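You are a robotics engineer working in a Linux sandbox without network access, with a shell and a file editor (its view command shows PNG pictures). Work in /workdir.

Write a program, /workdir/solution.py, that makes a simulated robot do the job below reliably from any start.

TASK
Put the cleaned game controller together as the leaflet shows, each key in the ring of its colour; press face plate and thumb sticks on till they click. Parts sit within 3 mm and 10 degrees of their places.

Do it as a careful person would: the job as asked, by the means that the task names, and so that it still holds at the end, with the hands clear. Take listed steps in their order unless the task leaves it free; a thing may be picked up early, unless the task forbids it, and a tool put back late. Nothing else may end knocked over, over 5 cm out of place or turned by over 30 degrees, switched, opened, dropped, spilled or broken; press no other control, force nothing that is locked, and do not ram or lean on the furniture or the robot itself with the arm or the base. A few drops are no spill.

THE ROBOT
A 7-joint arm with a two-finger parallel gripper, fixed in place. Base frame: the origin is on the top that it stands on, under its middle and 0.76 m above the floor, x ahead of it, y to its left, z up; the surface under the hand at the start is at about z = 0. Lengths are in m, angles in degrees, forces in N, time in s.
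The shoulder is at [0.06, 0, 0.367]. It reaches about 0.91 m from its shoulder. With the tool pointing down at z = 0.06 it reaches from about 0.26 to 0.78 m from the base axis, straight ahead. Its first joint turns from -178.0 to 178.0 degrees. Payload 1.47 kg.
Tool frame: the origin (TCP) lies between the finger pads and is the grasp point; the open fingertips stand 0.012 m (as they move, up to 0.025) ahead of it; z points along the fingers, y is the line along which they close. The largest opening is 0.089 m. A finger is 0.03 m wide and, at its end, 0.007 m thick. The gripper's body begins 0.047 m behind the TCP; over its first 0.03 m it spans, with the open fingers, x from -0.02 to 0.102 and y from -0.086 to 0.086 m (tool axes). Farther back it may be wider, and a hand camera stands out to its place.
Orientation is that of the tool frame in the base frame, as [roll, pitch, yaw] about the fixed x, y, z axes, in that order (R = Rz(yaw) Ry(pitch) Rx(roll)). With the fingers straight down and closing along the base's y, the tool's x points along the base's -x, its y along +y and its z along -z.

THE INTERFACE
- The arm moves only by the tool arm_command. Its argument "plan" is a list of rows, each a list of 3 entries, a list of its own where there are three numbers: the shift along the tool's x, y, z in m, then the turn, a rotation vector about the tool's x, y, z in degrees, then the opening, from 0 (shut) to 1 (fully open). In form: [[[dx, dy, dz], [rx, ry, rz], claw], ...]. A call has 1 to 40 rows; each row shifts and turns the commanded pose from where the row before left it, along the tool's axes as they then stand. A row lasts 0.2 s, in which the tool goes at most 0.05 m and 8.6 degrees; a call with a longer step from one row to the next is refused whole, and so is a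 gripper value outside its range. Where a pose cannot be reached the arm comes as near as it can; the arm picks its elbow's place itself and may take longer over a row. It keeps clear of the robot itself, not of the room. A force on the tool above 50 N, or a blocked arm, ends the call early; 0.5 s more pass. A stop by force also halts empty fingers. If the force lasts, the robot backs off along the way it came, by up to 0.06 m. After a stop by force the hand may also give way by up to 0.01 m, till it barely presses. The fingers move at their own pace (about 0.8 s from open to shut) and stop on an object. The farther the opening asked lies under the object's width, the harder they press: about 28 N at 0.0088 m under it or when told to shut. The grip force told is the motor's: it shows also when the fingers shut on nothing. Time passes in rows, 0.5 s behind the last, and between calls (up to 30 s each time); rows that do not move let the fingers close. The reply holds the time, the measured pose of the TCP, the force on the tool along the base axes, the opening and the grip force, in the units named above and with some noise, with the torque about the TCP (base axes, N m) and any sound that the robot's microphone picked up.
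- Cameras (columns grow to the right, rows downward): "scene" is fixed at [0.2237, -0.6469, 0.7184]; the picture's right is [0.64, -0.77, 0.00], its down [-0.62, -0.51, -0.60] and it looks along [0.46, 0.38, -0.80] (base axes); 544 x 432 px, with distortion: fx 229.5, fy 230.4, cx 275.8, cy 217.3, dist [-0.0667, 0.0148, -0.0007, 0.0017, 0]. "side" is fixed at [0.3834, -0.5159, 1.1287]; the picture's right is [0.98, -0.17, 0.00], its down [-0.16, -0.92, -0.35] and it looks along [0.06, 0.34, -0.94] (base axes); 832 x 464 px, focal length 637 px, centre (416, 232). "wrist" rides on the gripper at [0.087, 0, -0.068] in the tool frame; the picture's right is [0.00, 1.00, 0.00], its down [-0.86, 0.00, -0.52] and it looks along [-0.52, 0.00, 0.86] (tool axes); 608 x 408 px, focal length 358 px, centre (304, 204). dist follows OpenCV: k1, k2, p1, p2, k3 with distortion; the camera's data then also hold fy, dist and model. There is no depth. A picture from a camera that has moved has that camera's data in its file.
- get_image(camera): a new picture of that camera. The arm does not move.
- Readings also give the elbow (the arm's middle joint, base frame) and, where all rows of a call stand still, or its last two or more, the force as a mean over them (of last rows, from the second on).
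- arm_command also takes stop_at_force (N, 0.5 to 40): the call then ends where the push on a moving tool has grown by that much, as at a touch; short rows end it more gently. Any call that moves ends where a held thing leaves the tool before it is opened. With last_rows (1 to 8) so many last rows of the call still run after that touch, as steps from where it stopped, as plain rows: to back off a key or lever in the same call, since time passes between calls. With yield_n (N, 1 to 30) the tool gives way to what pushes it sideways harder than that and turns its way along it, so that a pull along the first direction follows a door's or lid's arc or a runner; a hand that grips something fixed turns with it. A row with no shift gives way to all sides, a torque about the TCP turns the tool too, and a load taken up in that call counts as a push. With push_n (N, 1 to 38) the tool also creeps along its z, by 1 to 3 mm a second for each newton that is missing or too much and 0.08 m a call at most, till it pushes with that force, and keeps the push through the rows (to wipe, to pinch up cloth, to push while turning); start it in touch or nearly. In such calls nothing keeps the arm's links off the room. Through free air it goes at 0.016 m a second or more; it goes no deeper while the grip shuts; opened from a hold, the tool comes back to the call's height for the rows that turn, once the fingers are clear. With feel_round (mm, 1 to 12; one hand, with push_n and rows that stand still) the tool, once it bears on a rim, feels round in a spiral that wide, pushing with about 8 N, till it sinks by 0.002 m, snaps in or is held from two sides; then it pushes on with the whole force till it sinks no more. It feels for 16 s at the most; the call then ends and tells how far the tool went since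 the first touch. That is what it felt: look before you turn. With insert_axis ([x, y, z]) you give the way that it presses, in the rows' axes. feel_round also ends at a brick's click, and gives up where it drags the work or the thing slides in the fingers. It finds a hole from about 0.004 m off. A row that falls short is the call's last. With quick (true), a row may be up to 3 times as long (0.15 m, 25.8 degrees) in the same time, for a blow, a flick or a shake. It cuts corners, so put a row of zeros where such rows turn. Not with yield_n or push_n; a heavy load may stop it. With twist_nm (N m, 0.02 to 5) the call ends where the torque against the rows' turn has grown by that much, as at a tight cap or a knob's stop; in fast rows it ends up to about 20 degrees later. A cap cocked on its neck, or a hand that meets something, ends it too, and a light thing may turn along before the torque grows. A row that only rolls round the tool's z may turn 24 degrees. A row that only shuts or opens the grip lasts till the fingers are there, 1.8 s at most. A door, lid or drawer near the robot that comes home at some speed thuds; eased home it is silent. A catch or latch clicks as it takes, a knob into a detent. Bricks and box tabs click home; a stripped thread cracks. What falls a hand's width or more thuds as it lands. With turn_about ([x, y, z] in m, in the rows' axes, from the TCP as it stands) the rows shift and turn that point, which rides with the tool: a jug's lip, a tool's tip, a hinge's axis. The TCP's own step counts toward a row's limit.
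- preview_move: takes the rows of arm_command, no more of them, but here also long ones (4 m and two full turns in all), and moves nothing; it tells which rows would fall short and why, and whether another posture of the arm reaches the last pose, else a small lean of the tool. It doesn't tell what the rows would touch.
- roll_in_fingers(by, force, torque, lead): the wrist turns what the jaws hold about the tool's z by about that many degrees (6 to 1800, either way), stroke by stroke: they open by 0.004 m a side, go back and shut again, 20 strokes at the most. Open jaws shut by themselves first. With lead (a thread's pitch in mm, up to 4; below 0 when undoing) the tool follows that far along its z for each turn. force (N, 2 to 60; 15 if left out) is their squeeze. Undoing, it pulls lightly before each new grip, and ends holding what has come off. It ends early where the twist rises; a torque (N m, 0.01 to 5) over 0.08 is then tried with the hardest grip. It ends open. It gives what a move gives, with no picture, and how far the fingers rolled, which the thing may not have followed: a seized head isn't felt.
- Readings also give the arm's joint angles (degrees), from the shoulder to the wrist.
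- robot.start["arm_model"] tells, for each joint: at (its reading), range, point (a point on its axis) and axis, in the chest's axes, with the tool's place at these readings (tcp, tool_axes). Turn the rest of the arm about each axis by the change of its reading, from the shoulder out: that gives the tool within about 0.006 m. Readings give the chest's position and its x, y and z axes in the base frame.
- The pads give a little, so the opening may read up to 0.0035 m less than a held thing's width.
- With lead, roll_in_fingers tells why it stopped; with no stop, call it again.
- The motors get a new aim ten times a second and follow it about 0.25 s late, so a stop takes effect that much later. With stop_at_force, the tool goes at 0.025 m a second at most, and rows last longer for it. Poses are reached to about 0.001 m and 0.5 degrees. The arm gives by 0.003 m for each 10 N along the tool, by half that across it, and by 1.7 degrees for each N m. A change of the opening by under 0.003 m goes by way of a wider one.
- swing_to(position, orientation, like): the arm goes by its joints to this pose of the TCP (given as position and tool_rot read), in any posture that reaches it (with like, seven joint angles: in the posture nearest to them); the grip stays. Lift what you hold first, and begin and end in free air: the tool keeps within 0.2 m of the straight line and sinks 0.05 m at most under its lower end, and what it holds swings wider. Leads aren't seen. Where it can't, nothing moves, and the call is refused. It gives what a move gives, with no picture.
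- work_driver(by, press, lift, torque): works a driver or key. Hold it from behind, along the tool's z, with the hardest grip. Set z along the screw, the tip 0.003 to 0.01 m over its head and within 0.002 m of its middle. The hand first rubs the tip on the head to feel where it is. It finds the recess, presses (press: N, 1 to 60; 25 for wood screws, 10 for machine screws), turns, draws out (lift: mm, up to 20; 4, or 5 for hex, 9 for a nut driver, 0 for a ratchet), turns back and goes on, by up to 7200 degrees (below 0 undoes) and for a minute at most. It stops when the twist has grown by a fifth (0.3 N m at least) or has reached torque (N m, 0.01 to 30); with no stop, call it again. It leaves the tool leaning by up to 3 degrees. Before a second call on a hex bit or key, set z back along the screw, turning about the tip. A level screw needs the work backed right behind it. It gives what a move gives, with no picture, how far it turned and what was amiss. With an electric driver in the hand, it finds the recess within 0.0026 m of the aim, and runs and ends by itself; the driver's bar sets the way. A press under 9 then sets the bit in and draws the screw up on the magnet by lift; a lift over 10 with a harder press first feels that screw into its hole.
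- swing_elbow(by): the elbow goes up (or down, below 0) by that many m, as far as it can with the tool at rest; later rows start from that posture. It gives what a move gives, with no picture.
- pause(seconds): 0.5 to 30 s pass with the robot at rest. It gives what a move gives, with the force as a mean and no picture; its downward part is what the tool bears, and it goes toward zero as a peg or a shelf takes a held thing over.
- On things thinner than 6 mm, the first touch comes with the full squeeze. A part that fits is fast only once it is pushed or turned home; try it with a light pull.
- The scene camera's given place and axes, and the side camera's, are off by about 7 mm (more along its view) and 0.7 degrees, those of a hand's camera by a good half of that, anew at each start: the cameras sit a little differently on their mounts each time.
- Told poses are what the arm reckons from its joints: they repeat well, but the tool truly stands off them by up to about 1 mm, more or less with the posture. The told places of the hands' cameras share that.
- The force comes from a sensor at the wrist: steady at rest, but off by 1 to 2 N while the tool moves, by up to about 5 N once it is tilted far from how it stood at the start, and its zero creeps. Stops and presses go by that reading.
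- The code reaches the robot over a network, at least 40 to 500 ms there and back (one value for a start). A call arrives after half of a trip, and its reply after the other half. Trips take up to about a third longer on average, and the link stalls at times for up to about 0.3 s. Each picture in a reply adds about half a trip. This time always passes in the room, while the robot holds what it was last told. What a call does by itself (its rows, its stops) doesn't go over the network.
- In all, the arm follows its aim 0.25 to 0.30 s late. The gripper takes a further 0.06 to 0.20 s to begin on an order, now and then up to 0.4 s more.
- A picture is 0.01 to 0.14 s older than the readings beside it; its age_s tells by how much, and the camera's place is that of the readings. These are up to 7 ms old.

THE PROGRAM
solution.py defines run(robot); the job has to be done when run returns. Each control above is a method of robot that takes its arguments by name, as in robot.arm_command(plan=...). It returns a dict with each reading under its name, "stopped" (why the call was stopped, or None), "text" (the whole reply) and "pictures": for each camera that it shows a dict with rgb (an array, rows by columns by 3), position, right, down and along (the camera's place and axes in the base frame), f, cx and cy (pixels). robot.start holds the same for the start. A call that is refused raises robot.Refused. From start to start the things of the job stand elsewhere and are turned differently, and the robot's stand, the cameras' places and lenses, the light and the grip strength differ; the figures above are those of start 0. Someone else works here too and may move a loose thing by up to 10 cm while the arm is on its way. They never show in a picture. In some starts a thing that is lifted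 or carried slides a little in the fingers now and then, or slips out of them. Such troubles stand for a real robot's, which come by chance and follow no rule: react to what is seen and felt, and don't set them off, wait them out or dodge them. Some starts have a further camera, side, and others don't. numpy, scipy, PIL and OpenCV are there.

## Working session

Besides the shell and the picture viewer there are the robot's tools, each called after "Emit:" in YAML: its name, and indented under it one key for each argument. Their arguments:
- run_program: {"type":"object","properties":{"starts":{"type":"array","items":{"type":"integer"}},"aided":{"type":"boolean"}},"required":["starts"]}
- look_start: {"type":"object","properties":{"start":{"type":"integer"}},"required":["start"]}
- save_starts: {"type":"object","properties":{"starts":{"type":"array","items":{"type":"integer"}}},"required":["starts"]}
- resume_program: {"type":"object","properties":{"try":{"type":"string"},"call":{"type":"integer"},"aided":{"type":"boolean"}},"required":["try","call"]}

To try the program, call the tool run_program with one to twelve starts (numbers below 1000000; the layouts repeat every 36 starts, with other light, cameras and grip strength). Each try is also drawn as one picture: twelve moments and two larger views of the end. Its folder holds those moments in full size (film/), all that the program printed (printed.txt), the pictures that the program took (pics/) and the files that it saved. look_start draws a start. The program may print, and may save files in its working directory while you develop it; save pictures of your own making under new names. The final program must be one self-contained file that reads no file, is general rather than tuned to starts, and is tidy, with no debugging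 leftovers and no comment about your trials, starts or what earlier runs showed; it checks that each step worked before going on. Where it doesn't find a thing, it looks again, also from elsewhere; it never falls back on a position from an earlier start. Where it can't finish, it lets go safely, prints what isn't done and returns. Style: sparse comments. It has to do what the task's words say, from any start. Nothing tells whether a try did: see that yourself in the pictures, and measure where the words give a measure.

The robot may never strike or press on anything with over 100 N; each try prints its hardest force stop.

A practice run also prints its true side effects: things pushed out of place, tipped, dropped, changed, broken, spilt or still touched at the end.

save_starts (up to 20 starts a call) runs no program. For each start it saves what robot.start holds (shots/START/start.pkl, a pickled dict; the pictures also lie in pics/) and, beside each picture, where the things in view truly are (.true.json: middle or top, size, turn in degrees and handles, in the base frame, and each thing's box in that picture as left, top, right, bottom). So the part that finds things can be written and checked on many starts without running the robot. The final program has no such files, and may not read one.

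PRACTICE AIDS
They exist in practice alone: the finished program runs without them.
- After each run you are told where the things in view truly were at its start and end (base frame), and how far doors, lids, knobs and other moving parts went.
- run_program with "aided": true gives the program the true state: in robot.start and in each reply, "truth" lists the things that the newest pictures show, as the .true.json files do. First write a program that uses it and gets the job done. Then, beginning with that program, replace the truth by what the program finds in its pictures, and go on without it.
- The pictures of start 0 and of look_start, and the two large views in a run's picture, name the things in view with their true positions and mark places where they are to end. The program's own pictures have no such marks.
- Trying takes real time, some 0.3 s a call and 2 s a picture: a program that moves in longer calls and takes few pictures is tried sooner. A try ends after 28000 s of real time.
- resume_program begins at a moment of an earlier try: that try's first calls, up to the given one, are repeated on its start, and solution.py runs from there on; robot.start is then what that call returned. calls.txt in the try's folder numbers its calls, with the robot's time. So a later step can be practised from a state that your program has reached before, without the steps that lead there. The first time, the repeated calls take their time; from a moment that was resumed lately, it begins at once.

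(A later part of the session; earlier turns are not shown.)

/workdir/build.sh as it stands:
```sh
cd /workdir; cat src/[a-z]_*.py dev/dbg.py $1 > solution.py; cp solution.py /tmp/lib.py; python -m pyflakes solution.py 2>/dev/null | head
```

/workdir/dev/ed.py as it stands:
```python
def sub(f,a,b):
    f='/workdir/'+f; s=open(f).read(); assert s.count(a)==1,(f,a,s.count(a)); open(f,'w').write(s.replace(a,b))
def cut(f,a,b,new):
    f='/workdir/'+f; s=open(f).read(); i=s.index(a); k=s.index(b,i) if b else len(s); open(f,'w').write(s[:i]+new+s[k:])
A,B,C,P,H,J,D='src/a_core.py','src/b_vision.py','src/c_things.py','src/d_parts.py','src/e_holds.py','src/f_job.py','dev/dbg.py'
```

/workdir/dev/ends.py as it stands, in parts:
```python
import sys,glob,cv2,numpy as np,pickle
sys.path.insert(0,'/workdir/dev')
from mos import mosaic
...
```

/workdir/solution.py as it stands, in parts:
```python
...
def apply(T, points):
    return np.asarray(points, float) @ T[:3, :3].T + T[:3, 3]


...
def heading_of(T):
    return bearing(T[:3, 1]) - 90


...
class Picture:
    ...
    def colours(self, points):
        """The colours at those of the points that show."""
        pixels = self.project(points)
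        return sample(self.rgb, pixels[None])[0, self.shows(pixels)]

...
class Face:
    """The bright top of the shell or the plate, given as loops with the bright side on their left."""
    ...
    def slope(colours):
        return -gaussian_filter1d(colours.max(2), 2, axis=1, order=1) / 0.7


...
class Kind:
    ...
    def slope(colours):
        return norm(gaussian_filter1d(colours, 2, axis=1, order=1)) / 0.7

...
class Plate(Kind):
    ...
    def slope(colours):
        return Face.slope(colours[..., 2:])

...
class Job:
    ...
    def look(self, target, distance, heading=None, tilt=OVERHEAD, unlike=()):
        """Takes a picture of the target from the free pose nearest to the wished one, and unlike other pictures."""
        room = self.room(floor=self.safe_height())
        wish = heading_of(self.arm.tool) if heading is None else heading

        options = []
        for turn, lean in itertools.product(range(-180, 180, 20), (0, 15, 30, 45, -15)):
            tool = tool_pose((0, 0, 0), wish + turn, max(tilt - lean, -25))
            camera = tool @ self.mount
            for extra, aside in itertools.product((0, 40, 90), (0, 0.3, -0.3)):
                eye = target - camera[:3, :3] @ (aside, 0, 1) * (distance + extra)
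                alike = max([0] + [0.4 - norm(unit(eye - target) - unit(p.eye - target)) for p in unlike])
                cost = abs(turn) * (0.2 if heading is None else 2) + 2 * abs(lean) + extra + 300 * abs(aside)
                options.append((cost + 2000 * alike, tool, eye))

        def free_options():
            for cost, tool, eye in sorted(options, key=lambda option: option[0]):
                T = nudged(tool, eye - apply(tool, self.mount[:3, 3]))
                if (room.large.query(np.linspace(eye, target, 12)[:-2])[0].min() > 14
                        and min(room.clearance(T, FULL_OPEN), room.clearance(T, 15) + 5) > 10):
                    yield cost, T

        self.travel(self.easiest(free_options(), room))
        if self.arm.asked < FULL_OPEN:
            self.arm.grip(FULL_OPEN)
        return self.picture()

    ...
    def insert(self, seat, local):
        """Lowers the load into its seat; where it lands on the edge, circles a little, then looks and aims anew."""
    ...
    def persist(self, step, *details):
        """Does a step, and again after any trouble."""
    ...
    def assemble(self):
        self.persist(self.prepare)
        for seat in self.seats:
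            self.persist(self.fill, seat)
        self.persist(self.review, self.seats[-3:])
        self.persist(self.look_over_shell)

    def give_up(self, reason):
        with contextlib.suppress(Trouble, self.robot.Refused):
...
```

```bash
cd /workdir; sed -n 185,405p src/f_job.py
```

```text
    def find_bench(self):
        pictures = list(self.robot.start["pictures"].values())
        for last_joint in (None, 0, 120, -120):
            if last_joint is not None:
                self.arm.swing(np.r_[self.arm.joints[:6], last_joint])
                pictures += self.robot.get_image(camera="wrist")["pictures"].values()
            mat, match = find_mat(pictures)
            if match > 0.2:
                self.bench = self.shell = mat @ pose((0, -6, 0))
                return
        raise Trouble("the mat is not in sight")

    def find_shell(self):
        for spot in ((0, 0), (60, -60), (-80, -20), (150, 0)):
            picture = self.look(apply(self.bench, (*spot, 0)), 280, tilt=20)
            shell, share = best_fit(SHELL, shell_guesses(picture), [picture], (9, 9, 6, 0.5, 0.5, 4))
            if share > 0.5:
                self.shell = pose(shell[:3, 3] * (1, 1, 0) + MAT_TOP * UP, (0, 0, bearing(shell[:3, 0])))
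                return
        raise Trouble("the shell is not in sight")

    def calibrate(self):
        """Finds how the camera sits on the hand, and the rings' colours, from views of the shell all round."""
        turns = [(70, 230, OVERHEAD), (80, 160, 0), (150, 160, 0), (220, 160, 0), (290, 160, 0), (290, 190, 25)]
        views, colours = [], []
        loops = [(RIM_POINTS + INNER_RIM) / 2] + [circle(6.7, ring) for ring in RINGS]
        for turn, distance, tilt in turns if self.arm.joints[6] > 0 else turns[::-1]:
            picture = self.look(apply(self.shell, RIM * UP), distance, azimuth(self.shell) + turn, tilt)
            seen, share = best_fit(SHELL, shell_guesses(picture), [picture], (20, 20, 20, 5, 5, 5),
                                   (8, 6, 4, 3, 2, 1.5, 1.5))
            if share > 0.6:
                views.append((picture.tool, inv(seen) @ picture.camera))
                colours.append([picture.colours(apply(seen, level(loop, RIM))) for loop in loops])
        if len(views) < 4:
            raise Trouble("the shell is not seen well enough to calibrate the camera")

        def unpack(x):
            return CAMERA_MOUNT @ pose(x[:3], x[3:6]), nudged(self.shell, x[6:9], (0, 0, x[9]))

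        def misfit(x):
            mount, shell = unpack(x)
            errors = [offset(tool @ mount, shell @ camera) / np.repeat([0.3, 0.1], 3) for tool, camera in views]
            return np.concatenate(errors + [x[:3] / 5, x[3:6], [x[8] / 0.7]])

        self.mount, self.shell = unpack(least_squares(misfit, np.zeros(10), loss="soft_l1").x)
        self.white, *rings = (np.median(np.vstack(samples), 0) for samples in zip(*colours))
        self.bench, self.seats = self.shell, seats_for(tint_of(np.array(rings), self.white))
        note("rings", [s.kind.off_colour(t) * 100 for s, t in zip(self.seats[4:], tint_of(np.array(rings), self.white))])

    def follow_shell(self, picture):
        """Notes how the shell has slid in its jig; once the plate is on, that is what shows."""
        closed = self.closed()
        face, lift = (PLATE, pose((RIM + PLATE.half) * UP)) if closed else (SHELL, np.eye(4))
        hide = [q for p in self.seated() if p.kind is STICK or not closed for q in p.pieces]
        if self.load:
            hide += [apply(picture.tool @ self.load.held, p) for p in self.load.kind.pieces]
        level_shell = nudged(self.shell, (self.bench[2, 3] - self.shell[2, 3]) * UP)
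        starts = [level_shell @ lift @ pose((x, y, 0), (0, 0, turn)) for x, y, turn in SLIDES]
        T, share = best_fit(face, starts, [picture], (2, 2, 0.4, 0.001, 0.001, 2), (4, 3, 2, 1.5, 1.5), hide)
        note("shell", offset(self.bench, T @ inv(lift))[[0, 1, 2, 5]], share)
        if share > 0.6:
            self.shell = T @ inv(lift)
        return share > 0.3

    def scan(self, point, distance, tilt=OVERHEAD):
        """Takes a picture in a search; each failed search shifts and turns the view."""
        if not self.searches:
            return self.look(point, distance, tilt=tilt)
        heading = azimuth(self.bench) + 180 + 100 * self.searches
        return self.look(point + 35 * toward(137 * self.searches), distance, heading, tilt)

    def find_plate(self):
        last_seen = [p.centre for p in self.loose if p.kind is PLATE]
        self.loose = [p for p in self.loose if p.kind is not PLATE]
        for point in last_seen + [apply(self.bench, (*spot, 0)) for spot in PLATE_STAGES + PLATE_SURVEY]:
            with contextlib.suppress(NoWay):
                plate = plate_in(self.scan(point, 240, 25), self.bench, self.white)
                if plate:
                    self.loose.append(plate)
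                    self.searches = 0
                    return plate
        self.searches += 1
        raise Trouble("the face plate is not in sight")

    def covers(self):
        plates = [p for p in self.loose if p.kind is PLATE]
        return ([apply(self.bench, q) for q in (*FURNISHINGS, *JIG, SCALE)] + [apply(self.shell, prism(OUTLINE, 0, RIM))]
                + ROBOT_BASE + [q for p in self.seated() + plates for q in p.pieces])

    def survey(self, spot):
        """Notes the parts round a spot."""
        picture = self.scan(apply(self.bench, (*spot, 0)), 300)
        for part in recognise([picture], self.bench, self.white, self.covers()):
            twins = [p for p in self.loose if norm(p.centre - part.centre) < 12 and p.kind is not PLATE]
            if all(not p.sure and p.share < part.share for p in twins):
                self.loose = [p for p in self.loose if p not in twins] + [part]

    def inspect(self, point):
        """Looks closely from two sides, notes what lies round the point and gives the parts that are sure."""
        pictures = [self.look(point, 150, tilt=25)]
        pictures.append(self.look(point, 140, tilt=-5, unlike=pictures))
        known = [p for p in self.loose if p.sure and p.kind is not PLATE and norm((p.centre - point)[:2]) < 45]
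        found = recognise(pictures, self.bench, self.white, self.covers(), lambda p: norm((p - point)[:2]) < 65, known)
        found = [Part(p.kind, p.kind.righted(p.pose, pictures), p.share) for p in found]
        for part in found:
            part.sure = part.share > (0.29 if self.searches else 0.36)
        self.loose = [p for p in self.loose if p.kind is PLATE or norm((p.centre - point)[:2]) > 45
                      and all(norm(p.centre - q.centre) > 12 for q in found)] + found
        return [p for p in found if p.sure]

    def locate(self, kind):
        if kind is PLATE:
            return self.find_plate()
        here = apply(inv(self.bench), self.arm.tool[:3, 3])[:2]
        for spot in [None, tuple(here)] + sorted(SURVEY, key=lambda spot: norm(spot - here)) + WIDER_SURVEY:
            if spot:
                with contextlib.suppress(NoWay):
                    self.survey(spot)
            for lead in sorted((p for p in self.loose if p.kind is kind), key=lambda p: -p.share):
                with contextlib.suppress(NoWay):
                    found = [p for p in self.inspect(lead.centre) if p.kind is kind]
                    if found:
                        self.searches = 0
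                        return min(found, key=lambda p: norm(p.centre - lead.centre))
        self.searches += 1
        self.lost = kind
        raise Trouble(f"no {kind.name} is in sight")

    def look_over_shell(self):
        return self.look(apply(self.shell, RIM * UP), 240)

    def find_fallen(self, kind):
        """Looks for a lost part on the shell, where that differs from how it last looked."""
        self.arm.grip(FULL_OPEN)
        self.travel(self.overview.tool)
        picture, z = self.picture(), MAT_TOP + RIM + PLATE_THICK * self.closed()
        if kind is PLATE:
            return plate_in(picture, self.bench, self.white)
        differs = difference(picture, self.overview, z)
        differs *= picture.mask([apply(self.shell, prism(rectangle(100, 65), 0, 30))])
        for point in changes(picture, differs, z)[:3]:
            pictures = [self.scan(point, 150, 25)]
            for _ in range(2):
                pictures.append(self.look(point, 150, tilt=0, unlike=pictures))
            part = tumbled(kind, pictures, picture.eye, point, self.white)
            note("fallen", kind.name, *([apply(inv(self.bench), part.centre), lean_of(part.pose), part.share] if part else []))
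            if part and part.share > 0.3 and np.median(differs[picture.mask(part.pieces)]) > 0.13:
                self.follow_shell(pictures[0])
                self.searches = 0
                return part

    def sits(self, seat):
        """Whether two of up to four views show the seat's part at home."""
        pictures, votes = [], 0
        while votes < 2 and len(pictures) - votes < 3:
            pictures.append(self.look(apply(self.shell, (*seat.spot, RIM)), 170 if seat.kind is PLATE else 150, tilt=0,
                                      unlike=pictures) if pictures else self.look_over_shell())
            self.follow_shell(pictures[-1])
            votes += seat.is_filled(self.shell, pictures[-1], self.white)
        if votes == 2:
            self.overview = pictures[0]
        return votes == 2

    # ------------------------------------------------------------ handling

    def pick(self, part, plan):
        arm, kind, source = self.arm, part.kind, plan.source
        roomy = self.room(part).clearance(source @ plan.tool, plan.width + WIDE_GAP) > 0.5
        self.failed_grasps.append(source @ plan.tool)
        arm.grip(plan.width + (WIDE_GAP if roomy else NARROW_GAP))
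        self.travel(self.above(source @ plan.tool))
        self.loose.remove(part)
        picture = self.picture()
        seen, share = fit(kind, source, [picture], (2, 2, 0.05, 0.05, 0.05, 3 if kind.period else 0.05))
        note("hover", offset(source, seen)[[0, 1, 5]], share, support(kind, seen, [picture]))
        if support(kind, seen, [picture]) < 0.2 or norm(offset(source, seen)[:3]) > 3:
            raise Trouble(f"the {kind.name} is no longer where it was seen")
        self.loose.append(part)
        grasp = seen @ plan.tool
        near = nudged(grasp, 22 * UP)
        if arm.follow(line(arm.tool, near, 5) + line(near, nudged(grasp, -0.5 * UP), 2), stop_at_force=5):
            if arm.tool[2, 3] > grasp[2, 3] + np.clip(0.25 * plan.span, 1, 2.5):
                raise Trouble(f"the fingers met something beside the {kind.name}")
        elif arm.tool[2, 3] > grasp[2, 3] + 0.6:
            arm.straight(grasp, 0.5, stop_at_force=4)
        arm.grip(max(0, plan.width - 9))
        note("gripped", arm.opening, offset(grasp, arm.tool)[:3])
        if not -3.5 < arm.opening - plan.width < 2.5:
            raise Trouble(f"the fingers missed the {kind.name}")
        held = inv(plan.tool)
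        self.load = Load(kind, plan.width, nudged(held, offset(held, inv(arm.tool) @ seen)[:3] * (1, 0, 1)), seen)
        self.loose.remove(part)
        self.failed_grasps, self.lost = [], None
        self.lift()

    def let_go(self):
        self.arm.grip(max(self.arm.opening, self.load.width if self.load else 0) + NARROW_GAP)
        self.load = None
        self.rise()

    def stages(self, kind):
        """Free places to set a part down, each with a cost, the best first."""
        taken = cKDTree(np.vstack([ROBOT_BASE[0] * (1, 1, 0)] + [apply(p.pose, p.kind.solid) for p in self.loose]))
        stages = []
        for spot in apply(self.bench, level(np.array(PLATE_STAGES if kind is PLATE else STAGES), 0)):
            stage = pose((*spot[:2], ground_at(self.bench, spot)), bearing(self.bench[:3, 0]) * UP)
            free = taken.query(apply(stage @ kind.rests[0], kind.solid))[0].min()
            if free > 10:
                cramped = max(0, 30 - free) + 0.1 * max(0, 400 - norm(spot))
                stages.append((stage, cramped + 0.02 * norm(spot - self.shell[:3, 3])))
        return sorted(stages, key=lambda option: option[1])

    def set_down(self, goal):
        tool = goal @ inv(self.load.held)
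        self.travel(self.above(tool))
        near = nudged(tool, 10 * UP)
        self.arm.follow(line(self.arm.tool, near, 4) + line(near, nudged(tool, -6 * UP), 1), stop_at_force=4)
        self.loose.append(Part(self.load.kind, goal, 1.0, True))
        self.let_go()

    def restage(self, part):
```

```bash
cd /workdir; cp -r src /tmp/src_v5; cat > /tmp/e.py <<'EOF'
import sys; sys.path.insert(0,'/workdir/dev')
from ed import *
sub(P,"return Face.slope(colours[..., 2:])","return Face.slope(colours.min(2, keepdims=True))")
sub(J,"""        wish = heading_of(self.arm.tool) if heading is None else heading

        options = []""","""        wish = heading_of(self.arm.tool) if heading is None else heading
        options = []""")
sub(J,"""        self.persist(self.look_over_shell)

""","""        self.persist(self.look, apply(self.bench, (110, 0, 0)), 320)

""")
EOF
python /tmp/e.py; sh build.sh; grep -n "Plate.slope\|PLATE.slope\|kind.slope" solution.py; cat dev/t_hand.py | head -40
```

```text
1146:        self.clicks, self.slope = kind in (PLATE, STICK), kind.slope
from lg import *
import re,collections
lib.note=lambda *a:None
num=lambda s:[float(x) for x in re.findall(r'-?\d+\.?\d*',s)]
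def cases(*pre):
  for d in sorted(sum((glob.glob('/workdir/runs/'+a+'*') for a in pre),[])):
    try: L=open(d+'/notes.txt').read().split('\n')
    except: continue
    run=d.split('/')[-1]
    for i,l in enumerate(L):
        if ' in hand ' in l and 'gripped' in L[i-1]:
            j,p=load(run,int(l.split()[1][1:]))
            dn=num(L[i+2].split('down')[1])[2] if 'down' in L[i+2] else None
            if j.load.kind is not PLATE: yield run,l.split()[1],j,p,num(l.split('in hand')[1]),dn
    import lg; lg._c.clear()
if __name__=='__main__':
  S=collections.defaultdict(list)
  for run,pi,j,p,old,dn in cases('044','045','046','047'):
    k,g=j.load.kind,j.load.held
    T,sh=fit(k,p.tool@g,[p],(0.7, 0.1, 0.3, 0.1, 2, 0.1),(6, 4, 3, 2, 1.5, 1.5),(),p.tool[:3,:3]); a=offset(g,inv(p.tool)@T)
    U,sh2=fit(k,T,[p],(5,0.5,5,0.1,2,0.1),(3, 2, 1.5, 1.5,1.5,1.5),(),p.tool[:3,:3]); b=offset(g,inv(p.tool)@U)
    los=unit(g[:3,3]-j.mount[:3,3]); perp=np.array([los[2],0,-los[0]])
    row=[a[0],a[2],a[4],sh,b[:3]@los,b[:3]@perp,b[1],b[4],sh2]
    S['key' if k in KEYS else k.name].append(row)
    if k is STICK or abs(old[0]-a[0])>0.5 or dn is None: print(run,pi,k.name,old,dn,np.array(row[:3]),round(sh,2),np.array(row[4:8]),round(sh2,2))
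  np.set_printoptions(precision=2)
  for k,v in S.items(): v=np.array(v); print(k,len(v),np.median(v,0),v.std(0))
```

Emit:
run_program:
  starts: [300,301,302,303,304,305,306,307,308,309,310,311]

```text
start 300: the program ran to its end; ended at 750 s after 405 calls; force stops 0; side effects: none; picture: runs/051_start300/film.png
truly, at the start (base frame, m): rumble motor middle [0.396, -0.307, 0.007], turned 85.0 degrees; rumble motor middle [0.211, -0.204, 0.007], turned 77.0 degrees; orange battery middle [0.259, -0.263, 0.007], turned -38.0 degrees; yellow push key middle [0.481, -0.274, 0.01], turned 125.0 degrees; red push key middle [0.273, -0.182, 0.01], turned 85.0 degrees; green push key middle [0.556, -0.078, 0.016], turned 73.0 degrees; blue push key middle [0.425, -0.256, 0.006], turned -48.0 degrees; cross key middle [0.533, -0.182, 0.016], turned -169.0 degrees; face plate middle [0.212, 0.164, 0.011], turned -132.0 degrees; thumb stick middle [0.497, -0.146, 0.018], turned -59.0 degrees; thumb stick middle [0.526, -0.297, 0.012], turned 62.0 degrees; kitchen scale tare button middle [0.675, -0.11, 0.019], slid to -0.0 (shut 0.0, open 0.002); controller leaflet middle [0.742, -0.318, 0.133], turned -45.0 degrees; controller shell middle [0.349, -0.012, 0.022], turned -45.0 degrees; blue work mat middle [0.354, -0.007, 0.008], turned -45.0 degrees; kitchen scale middle [0.697, -0.011, 0.009], turned -45.0 degrees
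truly, at the end (base frame, m): 
truly, parts that move: kitchen scale tare button slides from 0 (shut) to 2 (open) mm: -0 at the start, -0 to -0 on the way, -0 at the end; right bench drawer slides from 0 (shut) to 310 (open) mm: 0 at the start, 0 to 0 on the way, 0 at the end; left bench drawer slides from 0 (shut) to 310 (open) mm: 0 at the start, 0 to 0 on the way, 0 at the end
the held thing left the tool; the commanded pose is now the me
filled 11 clicks 3 cpu 121

start 301: the program ran to its end; ended at 708 s after 357 calls; force stops 0; side effects: none; picture: runs/051_start301/film.png
truly, at the start (base frame, m): 
truly, at the end (base frame, m): rumble motor middle [0.321, -0.023, 0.017], turned 36.0 degrees; rumble motor middle [0.408, -0.111, 0.017], turned -71.0 degrees; orange battery middle [0.402, -0.029, 0.017], turned 135.0 degrees; yellow push key middle [0.443, -0.059, 0.028], turned -145.0 degrees; red push key middle [0.443, -0.078, 0.028], turned 126.0 degrees; green push key middle [0.424, -0.078, 0.028], turned -46.0 degrees; blue push key middle [0.424, -0.059, 0.028], turned 155.0 degrees; cross key middle [0.363, 0.002, 0.028], turned 135.0 degrees; face plate middle [0.384, -0.047, 0.029], turned -45.0 degrees; thumb stick middle [0.37, -0.034, 0.036], turned -138.0 degrees; thumb stick middle [0.397, -0.061, 0.036], turned 67.0 degrees; controller shell middle [0.384, -0.047, 0.022], turned -45.0 degrees; blue work mat middle [0.389, -0.042, 0.008], turned -45.0 degrees; measuring jug middle [0.552, 0.127, 0.073], turned -35.0 degrees; kitchen scale tare button middle [0.71, -0.146, 0.019], slid to -0.0 (shut 0.0, open 0.002); kitchen scale middle [0.732, -0.046, 0.009], turned -45.0 degrees
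truly, parts that move: kitchen scale tare button slides from 0 (shut) to 2 (open) mm: -0 at the start, -0 to -0 on the way, -0 at the end; left bench drawer slides from 0 (shut) to 310 (open) mm: 0 at the start, 0 to 0 on the way, 0 at the end
the motor is no longer where it was seen
filled 11 clicks 3 cpu 130

start 302: the program ran to its end; ended at 759 s after 399 calls; force stops 0; side effects: none; picture: runs/051_start302/film.png
truly, at the start (base frame, m): rumble motor middle [0.631, -0.117, 0.013], turned -48.0 degrees; rumble motor middle [0.533, -0.266, 0.013], turned 107.0 degrees; orange battery middle [0.59, -0.173, 0.013], turned 45.0 degrees; yellow push key middle [0.663, -0.136, 0.016], turned 155.0 degrees; red push key middle [0.675, -0.109, 0.016], turned -8.0 degrees; green push key middle [0.533, -0.359, 0.01], turned -164.0 degrees; blue push key middle [0.643, -0.161, 0.016], turned -87.0 degrees; cross key middle [0.484, -0.234, 0.013], turned -102.0 degrees; face plate middle [0.291, 0.117, 0.011], turned -45.0 degrees; thumb stick middle [0.562, -0.06, 0.018], turned -45.0 degrees; thumb stick middle [0.598, -0.095, 0.018], turned -45.0 degrees; controller shell middle [0.42, -0.011, 0.022], turned -45.0 degrees; blue work mat middle [0.424, -0.007, 0.008], turned -45.0 degrees
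truly, at the end (base frame, m): rumble motor middle [0.354, 0.01, 0.017], turned -53.0 degrees; rumble motor middle [0.442, -0.077, 0.017], turned -104.0 degrees; orange battery middle [0.436, 0.006, 0.017], turned -45.0 degrees; yellow push key middle [0.477, -0.025, 0.028], turned 66.0 degrees; red push key middle [0.477, -0.044, 0.028], turned 179.0 degrees; green push key middle [0.458, -0.044, 0.028], turned -41.0 degrees; blue push key middle [0.458, -0.025, 0.028], turned 104.0 degrees; cross key middle [0.397, 0.036, 0.028], turned -45.0 degrees; face plate middle [0.419, -0.012, 0.029], turned -45.0 degrees; thumb stick middle [0.432, -0.027, 0.036], turned -94.0 degrees; thumb stick middle [0.405, 0.0, 0.036], turned 73.0 degrees; controller shell middle [0.419, -0.013, 0.022], turned -45.0 degrees; blue work mat middle [0.424, -0.007, 0.008], turned -45.0 degrees; measuring jug middle [0.587, 0.163, 0.073], turned -35.0 degrees; kitchen scale tare button middle [0.745, -0.11, 0.019], slid to -0.0 (shut 0.0, open 0.002); kitchen scale middle [0.767, -0.01, 0.009], turned -45.0 degrees
truly, parts that move: kitchen scale tare button slides from 0 (shut) to 2 (open) mm: -0 at the start, -0 to -0 on the way, -0 at the end
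filled 11 clicks 3 cpu 148

start 303: the program ran to its end; ended at 744 s after 368 calls; force stops 0; side effects: none; picture: runs/051_start303/film.png
truly, at the start (base frame, m): 
truly, at the end (base frame, m): 
truly, parts that move: right bench drawer slides from 0 (shut) to 310 (open) mm: 0 at the start, 0 to 0 on the way, 0 at the end; kitchen scale tare button slides from 0 (shut) to 2 (open) mm: -0 at the start, -0 to -0 on the way, -0 at the end; left bench drawer slides from 0 (shut) to 310 (open) mm: 0 at the start, 0 to 0 on the way, 0 at the end
filled 11 clicks 3 cpu 134

start 304: the program ran to its end; ended at 615 s after 317 calls; force stops 0; side effects: none; picture: runs/051_start304/film.png
truly, at the start (base frame, m): 
truly, at the end (base frame, m): rumble motor middle [0.41, -0.11, 0.017], turned -107.0 degrees; rumble motor middle [0.321, -0.024, 0.017], turned 174.0 degrees; orange battery middle [0.404, -0.029, 0.017], turned 136.0 degrees; yellow push key middle [0.445, -0.058, 0.028], turned -160.0 degrees; red push key middle [0.445, -0.077, 0.028], turned -142.0 degrees; green push key middle [0.426, -0.077, 0.028], turned -59.0 degrees; blue push key middle [0.425, -0.058, 0.028], turned 159.0 degrees; cross key middle [0.363, 0.002, 0.028], turned 136.0 degrees; face plate middle [0.386, -0.047, 0.029], turned -44.0 degrees; thumb stick middle [0.399, -0.06, 0.036], turned -45.0 degrees; thumb stick middle [0.372, -0.034, 0.036], turned 21.0 degrees; controller shell middle [0.386, -0.047, 0.022], turned -44.0 degrees; blue work mat middle [0.389, -0.042, 0.008], turned -45.0 degrees; measuring jug middle [0.552, 0.127, 0.073], turned -35.0 degrees; kitchen scale tare button middle [0.71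, -0.146, 0.019], slid to -0.0 (shut 0.0, open 0.002); kitchen scale middle [0.732, -0.046, 0.009], turned -45.0 degrees
truly, parts that move: right bench drawer slides from 0 (shut) to 310 (open) mm: 0 at the start, 0 to 0 on the way, 0 at the end; kitchen scale tare button slides from 0 (shut) to 2 (open) mm: -0 at the start, -0 to -0 on the way, -0 at the end
filled 11 clicks 3 cpu 108

start 305: the program ran to its end; ended at 675 s after 366 calls; force stops 0; side effects: none; picture: runs/051_start305/film.png
truly, at the start (base frame, m): rumble motor middle [0.447, -0.249, 0.013], turned 70.0 degrees; rumble motor middle [0.489, -0.267, 0.007], turned -55.0 degrees; orange battery middle [0.491, -0.151, 0.013], turned 130.0 degrees; yellow push key middle [0.301, -0.191, 0.01], turned -36.0 degrees; red push key middle [0.367, -0.262, 0.01], turned 147.0 degrees; green push key middle [0.359, -0.326, 0.01], turned 114.0 degrees; blue push key middle [0.498, -0.231, 0.016], turned 122.0 degrees; cross key middle [0.564, -0.129, 0.016], turned -45.0 degrees; face plate middle [0.22, 0.117, 0.011], turned -45.0 degrees; thumb stick middle [0.421, -0.283, 0.012], turned 135.0 degrees; thumb stick middle [0.477, -0.199, 0.018], turned -17.0 degrees; controller shell middle [0.349, -0.011, 0.022], turned -45.0 degrees; blue work mat middle [0.354, -0.007, 0.008], turned -45.0 degrees
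truly, at the end (base frame, m): rumble motor middle [0.371, -0.078, 0.017], turned 1.0 degrees; rumble motor middle [0.284, 0.01, 0.017], turned 56.0 degrees; orange battery middle [0.366, 0.003, 0.017], turned 135.0 degrees; yellow push key middle [0.407, -0.027, 0.028], turned 69.0 degrees; red push key middle [0.406, -0.046, 0.028], turned -43.0 degrees; green push key middle [0.388, -0.046, 0.028], turned 139.0 degrees; blue push key middle [0.388, -0.027, 0.028], turned -80.0 degrees; cross key middle [0.327, 0.035, 0.028], turned -136.0 degrees; face plate middle [0.348, -0.014, 0.029], turned -46.0 degrees; thumb stick middle [0.335, -0.001, 0.036], turned -75.0 degrees; thumb stick middle [0.361, -0.028, 0.036], turned -163.0 degrees; controller shell middle [0.348, -0.014, 0.022], turned -46.0 degrees; blue work mat middle [0.354, -0.007, 0.008], turned -45.0 degrees; measuring jug middle [0.516, 0.163, 0.073], turned -35.0 degrees; kitchen scale tare button middle [0.675, -0.11, 0.019], slid to -0.0 (shut 0.0, open 0.002); kitchen scale middle [0.697, -0.01, 0.009], turned -45.0 degrees
truly, parts that move: right bench drawer slides from 0 (shut) to 310 (open) mm: 0 at the start, 0 to 0 on the way, 0 at the end; kitchen scale tare button slides from 0 (shut) to 2 (open) mm: -0 at the start, -0 to -0 on the way, -0 at the end; left bench drawer slides from 0 (shut) to 310 (open) mm: 0 at the start, 0 to 0 on the way, 0 at the end
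stopped in row 2: the held thing left the tool; the commanded 
filled 11 clicks 3 cpu 101

start 306: the program ran to its end; ended at 743 s after 381 calls; force stops 0; side effects: none; picture: runs/051_start306/film.png
truly, at the start (base frame, m): rumble motor middle [0.211, -0.448, 0.013], turned -146.0 degrees; rumble motor middle [0.245, -0.496, 0.013], turned -10.0 degrees; orange battery middle [0.084, -0.472, 0.007], turned 170.0 degrees; yellow push key middle [0.241, -0.465, 0.016], turned 162.0 degrees; red push key middle [0.06, -0.518, 0.01], turned 19.0 degrees; green push key middle [0.342, -0.52, 0.016], turned -136.0 degrees; blue push key middle [0.079, -0.405, 0.01], turned 97.0 degrees; cross key middle [0.307, -0.49, 0.016], turned -90.0 degrees; face plate middle [0.239, -0.073, 0.011], turned -90.0 degrees; thumb stick middle [0.085, -0.293, 0.012], turned -112.0 degrees; thumb stick middle [0.164, -0.482, 0.018], turned -140.0 degrees; right bench drawer middle [0.048, -0.59, -0.127], slid to 0.0 (shut 0.0, open 0.31)
truly, at the end (base frame, m): rumble motor middle [0.211, -0.316, 0.017], turned -24.0 degrees; rumble motor middle [0.207, -0.192, 0.017], turned -172.0 degrees; orange battery middle [0.263, -0.253, 0.017], turned 91.0 degrees; yellow push key middle [0.272, -0.303, 0.028], turned 4.0 degrees; red push key middle [0.259, -0.317, 0.028], turned -98.0 degrees; green push key middle [0.245, -0.303, 0.028], turned -92.0 degrees; blue push key middle [0.258, -0.29, 0.028], turned 55.0 degrees; cross key middle [0.256, -0.203, 0.028], turned 92.0 degrees; face plate middle [0.238, -0.254, 0.029], turned -89.0 degrees; thumb stick middle [0.237, -0.235, 0.036], turned 88.0 degrees; thumb stick middle [0.238, -0.273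, 0.036], turned -97.0 degrees; controller shell middle [0.238, -0.254, 0.022], turned -88.0 degrees; blue work mat middle [0.245, -0.255, 0.008], turned -90.0 degrees; kitchen scale tare button middle [0.399, -0.555, 0.019], slid to -0.0 (shut 0.0, open 0.002); measuring jug middle [0.48, -0.25, 0.073], turned -80.0 degrees; kitchen scale middle [0.485, -0.5, 0.009], turned -90.0 degrees
truly, parts that move: right bench drawer slides from 0 (shut) to 310 (open) mm: 0 at the start, 0 to 0 on the way, 0 at the end; kitchen scale tare button slides from 0 (shut) to 2 (open) mm: -0 at the start, -0 to -0 on the way, -0 at the end
the motor is no longer where it was seen
filled 11 clicks 3 cpu 151

start 307: the program ran to its end; ended at 858 s after 402 calls; force stops 0; side effects: none; picture: runs/051_start307/film.png
truly, at the start (base frame, m): 
truly, at the end (base frame, m): 
truly, parts that move: kitchen scale tare button slides from 0 (shut) to 2 (open) mm: -0 at the start, -0 to -0 on the way, -0 at the end
filled 11 clicks 3 cpu 144

start 308: the program ran to its end; ended at 633 s after 312 calls; force stops 0; side effects: none; picture: runs/051_start308/film.png
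truly, at the start (base frame, m): rumble motor middle [0.535, -0.247, 0.013], turned 4.0 degrees; rumble motor middle [0.571, -0.216, 0.013], turned -101.0 degrees; orange battery middle [0.587, -0.386, 0.007], turned -173.0 degrees; yellow push key middle [0.566, -0.321, 0.01], turned 123.0 degrees; red push key middle [0.669, -0.124, 0.016], turned 124.0 degrees; green push key middle [0.629, -0.327, 0.01], turned 106.0 degrees; blue push key middle [0.672, -0.161, 0.016], turned 113.0 degrees; cross key middle [0.39, -0.235, 0.01], turned -98.0 degrees; face plate middle [0.326, 0.082, 0.011], turned -45.0 degrees; thumb stick middle [0.483, -0.317, 0.012], turned -39.0 degrees; thumb stick middle [0.631, -0.145, 0.018], turned -166.0 degrees; controller shell middle [0.455, -0.047, 0.022], turned -45.0 degrees; blue work mat middle [0.46, -0.042, 0.008], turned -45.0 degrees
truly, at the end (base frame, m): rumble motor middle [0.39, -0.023, 0.017], turned 179.0 degrees; rumble motor middle [0.477, -0.11, 0.017], turned 180.0 degrees; orange battery middle [0.471, -0.029, 0.017], turned -46.0 degrees; yellow push key middle [0.512, -0.059, 0.028], turned -128.0 degrees; red push key middle [0.513, -0.078, 0.028], turned 143.0 degrees; green push key middle [0.493, -0.078, 0.028], turned 26.0 degrees; blue push key middle [0.494, -0.059, 0.028], turned -32.0 degrees; cross key middle [0.432, 0.002, 0.028], turned -135.0 degrees; face plate middle [0.454, -0.046, 0.029], turned -45.0 degrees; thumb stick middle [0.44, -0.033, 0.036], turned 81.0 degrees; thumb stick middle [0.467, -0.06, 0.036], turned 55.0 degrees; controller shell middle [0.454, -0.046, 0.022], turned -45.0 degrees; blue work mat middle [0.46, -0.042, 0.008], turned -45.0 degrees; kitchen scale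 tare button middle [0.781, -0.146, 0.019], slid to -0.0 (shut 0.0, open 0.002); measuring jug middle [0.622, 0.127, 0.073], turned -35.0 degrees; kitchen scale middle [0.803, -0.046, 0.009], turned -45.0 degrees
truly, parts that move: right bench drawer slides from 0 (shut) to 310 (open) mm: 0 at the start, 0 to 0 on the way, 0 at the end; kitchen scale tare button slides from 0 (shut) to 2 (open) mm: -0 at the start, -0 to -0 on the way, -0 at the end; left bench drawer slides from 0 (shut) to 310 (open) mm: 0 at the start, 0 to 0 on the way, 0 at the end
filled 11 clicks 3 cpu 107

start 309: the program ran to its end; ended at 580 s after 308 calls; force stops 0; side effects: none; picture: runs/051_start309/film.png
truly, at the start (base frame, m): 
truly, at the end (base frame, m): rumble motor middle [0.391, -0.023, 0.017], turned 149.0 degrees; rumble motor middle [0.479, -0.111, 0.017], turned -91.0 degrees; orange battery middle [0.473, -0.028, 0.017], turned 135.0 degrees; yellow push key middle [0.514, -0.059, 0.028], turned -96.0 degrees; red push key middle [0.513, -0.078, 0.028], turned -24.0 degrees; green push key middle [0.494, -0.078, 0.028], turned 71.0 degrees; blue push key middle [0.494, -0.059, 0.028], turned -159.0 degrees; cross key middle [0.433, 0.002, 0.028], turned 135.0 degrees; face plate middle [0.455, -0.046, 0.029], turned -45.0 degrees; thumb stick middle [0.468, -0.061, 0.038], turned 169.0 degrees; thumb stick middle [0.441, -0.034, 0.037], turned 90.0 degrees; controller shell middle [0.455, -0.046, 0.022], turned -45.0 degrees; blue work mat middle [0.46, -0.042, 0.008], turned -45.0 degrees; kitchen scale tare button middle [0.781, -0.146, 0.019], slid to -0.0 (shut 0.0, open 0.002); measuring jug middle [0.622, 0.127, 0.073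], turned -35.0 degrees; kitchen scale middle [0.803, -0.046, 0.009], turned -45.0 degrees
truly, parts that move: right bench drawer slides from 0 (shut) to 310 (open) mm: 0 at the start, 0 to 0 on the way, 0 at the end; kitchen scale tare button slides from 0 (shut) to 2 (open) mm: -0 at the start, -0 to -0 on the way, -0 at the end; left bench drawer slides from 0 (shut) to 310 (open) mm: 0 at the start, 0 to 0 on the way, 0 at the end
filled 11 clicks 3 cpu 110

start 310: the program ran to its end; ended at 1161 s after 570 calls; force stops 0; side effects: none; picture: runs/051_start310/film.png
truly, at the start (base frame, m): rumble motor middle [0.545, -0.245, 0.013], turned 44.0 degrees; rumble motor middle [0.547, -0.172, 0.013], turned -12.0 degrees; orange battery middle [0.344, -0.302, 0.007], turned -62.0 degrees; yellow push key middle [0.578, -0.322, 0.01], turned -45.0 degrees; red push key middle [0.459, -0.29, 0.005], turned 135.0 degrees; green push key middle [0.586, -0.019, 0.01], turned -29.0 degrees; blue push key middle [0.463, -0.238, 0.016], turned -102.0 degrees; cross key middle [0.442, -0.389, 0.01], turned 58.0 degrees; face plate middle [0.256, 0.082, 0.011], turned -45.0 degrees; thumb stick middle [0.603, -0.148, 0.018], turned -23.0 degrees; thumb stick middle [0.593, -0.202, 0.018], turned -174.0 degrees
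truly, at the end (base frame, m): rumble motor middle [0.408, -0.11, 0.017], turned 1.0 degrees; rumble motor middle [0.32, -0.023, 0.017], turned -43.0 degrees; orange battery middle [0.402, -0.029, 0.017], turned 136.0 degrees; yellow push key middle [0.443, -0.058, 0.028], turned 164.0 degrees; red push key middle [0.443, -0.078, 0.028], turned 68.0 degrees; green push key middle [0.661, 0.031, 0.01], turned -28.0 degrees; blue push key middle [0.423, -0.058, 0.028], turned -43.0 degrees; cross key middle [0.362, 0.003, 0.028], turned 45.0 degrees; face plate middle [0.256, 0.082, 0.011], turned -45.0 degrees; thumb stick middle [0.603, -0.148, 0.018], turned -23.0 degrees; thumb stick middle [0.593, -0.202, 0.018], turned -174.0 degrees; controller leaflet middle [0.778, -0.354, 0.133], turned -45.0 degrees; right bench drawer middle [0.486, -0.419, -0.127], slid to 0.0 (shut 0.0, open 0.31)
truly, parts that move: right bench drawer slides from 0 (shut) to 310 (open) mm: 0 at the start, 0 to 0 on the way, 0 at the end; kitchen scale tare button slides from 0 (shut) to 2 (open) mm: -0 at the start, -0 to -0 on the way, -0 at the end; left bench drawer slides from 0 (shut) to 310 (open) mm: 0 at the start, 0 to 0 on the way, 0 at the end
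the motor has slid in the fingers
the green key is no longer where it was seen
no green key is in sight
no green key is in sight
no green key is in sight
no green key is in sight
no green key is in sight
no green key is in sight
no green key is in sight
Stopped: no green key is in sight. Not in place: green key, face plate, thumb stick, thumb stick.
filled 7 clicks 0 cpu 340

start 311: the program ran to its end; ended at 802 s after 351 calls; force stops 0; side effects: none; picture: runs/051_start311/film.png
truly, at the start (base frame, m): 
truly, at the end (base frame, m): rumble motor middle [0.479, -0.181, 0.017], turned 91.0 degrees; rumble motor middle [0.39, -0.094, 0.017], turned -17.0 degrees; orange battery middle [0.472, -0.1, 0.017], turned 136.0 degrees; yellow push key middle [0.514, -0.129, 0.028], turned -89.0 degrees; red push key middle [0.513, -0.148, 0.028], turned 21.0 degrees; green push key middle [0.495, -0.148, 0.028], turned -112.0 degrees; blue push key middle [0.494, -0.13, 0.028], turned -29.0 degrees; cross key middle [0.433, -0.069, 0.028], turned 135.0 degrees; face plate middle [0.455, -0.117, 0.029], turned -45.0 degrees; thumb stick middle [0.468, -0.132, 0.036], turned 159.0 degrees; thumb stick middle [0.441, -0.105, 0.036], turned -73.0 degrees; controller shell middle [0.455, -0.118, 0.022], turned -45.0 degrees; blue work mat middle [0.46, -0.113, 0.008], turned -45.0 degrees; measuring jug middle [0.622, 0.057, 0.073], turned -35.0 degrees; kitchen scale tare button middle [0.781, -0.216, 0.019], slid to -0.0 (shut 0.0, open 0.002); kitchen scale middle [0.803, -0.117, 0.009], turned -45.0 degrees
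truly, parts that move: kitchen scale tare button slides from 0 (shut) to 2 (open) mm: -0 at the start, -0 to -0 on the way, -0 at the end; left bench drawer slides from 0 (shut) to 310 (open) mm: 0 at the start, 0 to 0 on the way, 0 at the end
filled 11 clicks 3 cpu 106
```

```bash
cd /workdir; tail -32 runs/051_start309/notes.txt; tail -42 runs/051_start309/moves.txt | cut -c1-110; echo; tail -30 runs/051_start310/notes.txt
```

```text
 485 p66 sits face plate [-0.0 0.0 -0.0] 0.85 0.01
 490 p68 found thumb stick [ 50.2 -156.0  6.0] 0.09 0.88
 490 p68 hold [ 2.0 0.0 27.4] 0.00 18.80 7.20 8.72
 496 p69 hover [-0.0 0.0 -0.0] 0.99 0.87
 502 p69 gripped 18.70 [ 0.1 -0.0 -0.6]
 506 p70 in hand [-0.0 -0.0 1.3 1.8] 0.99
 506 p70 shell [-0.1 0.4 0.9 -0.5] 0.85
 512 p70 down [-0.2 -0.5] 23.63 27.50
 514 p70 push 7 67.40 None [-2.9 -0.1 6.2]
 517 p70 push 11 63.30 snap [-3.2 -0.6 8.0]
 525 p71 shell [-0.1 -0.0 1.5 -0.5] 0.92
 525 p71 sits thumb stick [ 0.2 -0.3 -0.0] 0.85 0.01
 528 p72 shell [-0.1 0.6 0.9 -0.5] 0.84
 528 p72 sits thumb stick [ 0.0 -0.1 -0.0] 0.78 0.00
 533 p74 found thumb stick [-199.7  86.7  12.1] 0.05 0.64
 533 p74 hold [ 0.0 0.0 27.4] 0.00 18.80 7.20 8.45
 543 p75 hover [-0.3 -0.2 0.0] 0.69 0.52
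 549 p75 gripped 18.70 [-0.1 0.1 -1.1]
 554 p76 in hand [-0.4 -0.3 -1.0 0.3] 0.75
 554 p76 shell [ 0.1 0.2 0.9 -0.6] 0.91
 558 p76 down [ 0.4 -0.9] 29.47 27.50
 561 p76 circled [-0.5 0.0] 24.96
 564 p76 push 7 66.70 None [-3.0 0.7 7.8]
 566 p76 push 11 63.00 snap [-2.1 1.4 8.8]
 575 p77 shell [ 0.0 0.5 1.3 -0.5] 0.88
 575 p77 sits thumb stick [ 0.5 -0.3 0.0] 0.87 0.00
 577 p78 shell [-0.3 0.4 0.7 -0.4] 0.83
 577 p78 sits thumb stick [ 0.3 -1.0 0.1] 0.73 0.02
 578 p79 shell [-0.3 0.5 1.0 -0.4] 0.91
 578 p79 sits face plate [-0.0 0.0 -0.0] 0.78 0.03
 578 p79 sits thumb stick [ 0.2 0.0 -0.2] 0.55 0.02
 578 p79 sits thumb stick [ 0.4 -0.5 0.4] 0.74 0.01
 484.1 [ 26.3  -3.9 117.1] t15 w88.9 F[ 0.2 -0.6  1. ]   q[-16.9, 20.2, 5.2, 126.6, 5.5, 47.6, -149.3]
 485.4 [ -0.4  -1.6 101.5] t0 w88.9 F[ 0.3 -0.4  0.7]   q[-6.0, 13.1, -0.8, 144.1, 0.3, 23.0, -141.4]
 487.4 [  81.8 -158.1  101. ] t25 w88.9 F[ 0.2 -0.4  1. ]   q[-43.1, 27.6, 8.9, 118.8, 0.7, 58.3, -169.3]
 488.8 [  64.1 -162.9   88.8] t10 w88.9 F[ 0.2 -0.8  1.1]   q[-36.2, 17.9, 3.6, 137.5, -2.2, 34.5, -164.7]
 490.1 [  36.  -158.2   95.7] t-5 w88.9 F[ 0.1 -0.8  0.4]   q[-32.8, 8.4, 1.4, 155.6, -8.4, 11.3, -157.6]
 494.8 [  36.2 -157.9   95.9] t-5 w28.8 F[ 0.1 -0.5  0.6]   q[-32.9, 8.3, 1.5, 155.5, -8.2, 11.4, -157.7]
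 496.1 [  51.7 -157.1   85.6] t-0 w28.8 F[ 0.1 -0.7  0.7]   q[-30.4, 13.4, -0.7, 148.4, 0.2, 18.2, -135.2]
 500.6 [  51.9 -156.9   32.7] t-0 w28.8 F[ 0.1 -0.5  0.9]   q[-31.0, 24.5, -0.1, 146.5, -0.2, 9.0, -135.6]
 502.2 [  51.9 -156.9   32.8] t-0 w18.7 F[ 0.1 -0.5  1.1]   q[-31.0, 24.5, -0.1, 146.5, -0.2, 9.0, -135.6]
 504.6 [  51.3 -157.8  102. ] t-0 w18.7 F[-0.1 -0.4  0.5]   q[-31.5, 10.0, 0.3, 148.8, -0.4, 21.2, -135.4]
 506.1 [-17.6  -0.5 101.7] t0 w18.7 F[ 0.1 -0.4  1. ]   q[-5.0, 11.3, -0.1, 147.0, 0.2, 21.7, -140.1]
 508.1 [-17.5  -0.9  76.1] t-2 w18.7 F[-0.1 -0.4  1. ]   q[-3.5, 16.1, -1.4, 147.4, -2.4, 15.5, -137.2]
 511.6 [-17.7  -1.   63.8] t-1 w18.7 F[-0.1 -0.6 -0.4]  stopped in row 15: the force on the tool changed b q[-
 514.2 [-17.2  -0.9  61.2] t-1 w18.7 F[-2.  -2.1  6.2]   q[-3.8, 19.2, -1.3, 146.7, -2.7, 13.2, -136.9]
 516.8 [-17.   -0.6  57.1] t-2 w18.7 F[-1.8 -2.7  8. ] snap  q[-3.7, 20.1, -1.4, 146.7, -2.9, 12.3, -136.7]
 518.6 [-17.   -0.6  57. ] t-2 w23.8 F[-0.1 -0.5  0.9]   q[-3.8, 20.1, -1.3, 146.6, -2.9, 12.3, -136.8]
 520.6 [-17.6  -0.9  83.6] t-1 w23.8 F[-0.  -0.6  0.9]   q[-4.7, 14.6, -0.4, 147.4, -2.5, 17.2, -137.4]
 521.9 [ 20.1  -3.8 105.7] t14 w23.8 F[-0.2 -0.5  1.2]   q[-16.6, 20.7, 5.8, 128.4, 3.6, 44.6, -146.9]
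 523.3 [ 41.2  -1.3 160.3] t31 w23.8 F[ 0.1 -0.4  1.3]   q[-26.2, 27.0, 9.8, 109.1, 10.4, 72.2, -156.5]
 525.2 [ 40.8  -1.9 159.8] t31 w88.9 F[ 0.1 -0.9  1.1]   q[-26.4, 27.0, 9.9, 109.3, 10.7, 72.1, -157.0]
 526.8 [ 22.1  -3.6 106.6] t15 w88.9 F[-0.1 -0.3  1.1]   q[-16.7, 21.3, 5.3, 127.3, 5.3, 45.9, -149.0]
 528.1 [-9.4 -1.9 84.7] t-0 w88.9 F[-0.  -0.1  0.8]   q[-5.9, 15.3, -0.2, 145.6, -0.1, 19.1, -140.4]
 530.5 [-167.4   84.1  107.5] t25 w88.9 F[ 0.1 -0.5  0.9]   q[4.4, 14.7, 7.4, 139.3, 27.6, 43.6, -146.0]
 533.4 [-214.4   85.4  102. ] t-5 w88.9 F[ 0.2 -0.2  0.9]   q[27.0, 5.8, 1.6, 155.4, -16.3, 17.8, -90.8]
 538.7 [-214.3   85.3  101.9] t-5 w28.8 F[ 0.1 -0.4  0.9]   q[27.0, 5.9, 1.6, 155.4, -16.2, 17.8, -90.9]
 543.0 [-199.6   87.    85.8] t0 w28.8 F[-0.3 -0.4  1.1]   q[27.7, 10.5, -1.2, 153.2, 0.3, 16.3, 87.0]
 547.2 [-200.    86.4   38.4] t0 w28.8 F[-0.1 -0.6  1. ]   q[27.4, 21.2, -0.7, 151.6, 1.1, 7.2, 86.3]
 548.8 [-200.    86.4   38.4] t0 w18.7 F[-0.  -0.4  1. ]   q[27.5, 21.2, -0.7, 151.6, 1.2, 7.2, 86.5]
 551.2 [-199.9   85.9  101. ] t0 w18.7 F[-0.  -0.3  0.6]   q[28.3, 7.0, -1.8, 153.7, 0.3, 19.3, 87.1]
 553.5 [ 18.9  -1.3 101.5] t0 w18.7 F[0.3 0.4 0.9]   q[-7.6, 15.0, -0.8, 141.1, 0.2, 23.9, 6.8]
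 555.5 [18.2 -0.3 74.4] t1 w18.7 F[-0.3 -0.7  1.2]   q[-7.8, 19.7, -0.4, 141.5, 0.7, 17.9, 6.4]
 558.0 [18.7  0.1 68.8] t1 w18.7 F[ 0.1 -0.4  2. ]  stopped in row 9: the force on the tool changed by q[-7.8,
 561.0 [18.4 -1.2 64.3] t1 w18.7 F[-1.4 -0.6  3.2]   q[-7.1, 21.6, -1.1, 141.0, 0.2, 16.7, 7.5]
 563.6 [18.7 -1.1 60.5] t1 w18.7 F[-2.6 -1.6  7.8]   q[-7.0, 22.4, -1.1, 140.8, 0.2, 16.1, 7.5]
 566.2 [19.3 -0.8 56.8] t1 w18.7 F[-2.5 -0.5  8.8] snap  q[-7.3, 23.1, -0.9, 140.8, 0.4, 15.1, 7.2]
 568.0 [19.2 -0.8 56.7] t1 w23.8 F[-0.  -0.6  1.1]   q[-7.2, 23.1, -1.0, 140.8, 0.3, 15.2, 7.4]
 569.8 [18.2 -1.8 82.5] t1 w23.8 F[-0.2 -0.5  1. ]   q[-7.0, 18.1, -1.2, 141.8, 0.1, 19.2, 7.5]
 573.5 [ 24.7 -33.2 159.5] t31 w23.8 F[ 0.4 -0.6  0.7]   q[-26.4, 11.3, 0.5, 134.0, 37.2, 52.8, -137.8]
 575.3 [ 24.7 -33.2 159.5] t31 w88.9 F[ 0.3 -0.8  0.6]   q[-26.4, 11.3, 0.5, 134.0, 37.2, 52.8, -137.8]
 577.2 [23.2 -9.3 84.3] t0 w88.9 F[-0.4  0.   0.7]   q[-10.2, 18.0, 0.5, 141.1, -0.6, 20.9, -93.2]
 578.5 [ -2.9  -0.2 136.9] t10 w88.9 F[-0.  -0.8  1. ]   q[-18.7, 7.3, 9.0, 143.5, 17.2, 31.1, -108.3]
 580.3 [134.8 -34.3 220.2] t31 w88.9 F[-0.1 -0.6  1.1]   q[-26.1, 21.4, -5.8, 108.0, 32.2, 69.0, -132.3]

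 473 p60 sits red key [ 0.4 -0.2 0.0] 0.72 0.04
 485 p62 found yellow key [331.1 -58.1  4.4] 0.03 0.75
 485 p62 hold [-10.5  0.0 23.2] 0.00 10.80 7.09 12.99
 491 p63 hover [-0.1 -0.1 0.0] 0.88 0.81
 496 p63 gripped 10.90 [-1.0 0.5 -1.0]
 506 p64 in hand [-0.1 -0.2 1.0 -2.0] 0.90
 506 p64 shell [-0.6 0.5 0.2 0.1] 0.95
 510 p64 down [-0.1 0.4] 16.26 14.20
 513 p64 circled [0.1 0.4] 12.24
 521 p65 shell [-0.4 0.8 0.3 0.2] 0.91
 521 p65 sits yellow key [ 0.6 -0.2 -0.0] 0.81 0.02
 523 p66 shell [-0.7 0.3 -0.3 0.2] 0.92
 523 p66 sits yellow key [ 0.1 -0.9 0.1] 0.80 0.01
 530 p68 found green key [122.8 162.0  4.3] 0.02 0.80
 530 p68 hold [-10.5  0.0 23.2] 0.00 10.80 7.09 12.99
 538 p69 hover [-0.7 -0.3 0.0] 0.01 0.01
 538 p69 TROUBLE the green key is no longer where it was seen
 628 p82 TROUBLE no green key is in sight
 635 p83 changes []
 713 p96 TROUBLE no green key is in sight
 721 p97 changes []
 809 p110 TROUBLE no green key is in sight
 820 p111 changes []
 902 p124 TROUBLE no green key is in sight
 912 p125 changes []
 988 p138 TROUBLE no green key is in sight
 996 p139 changes []
1077 p152 TROUBLE no green key is in sight
1084 p153 changes []
1158 p166 TROUBLE no green key is in sight
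```

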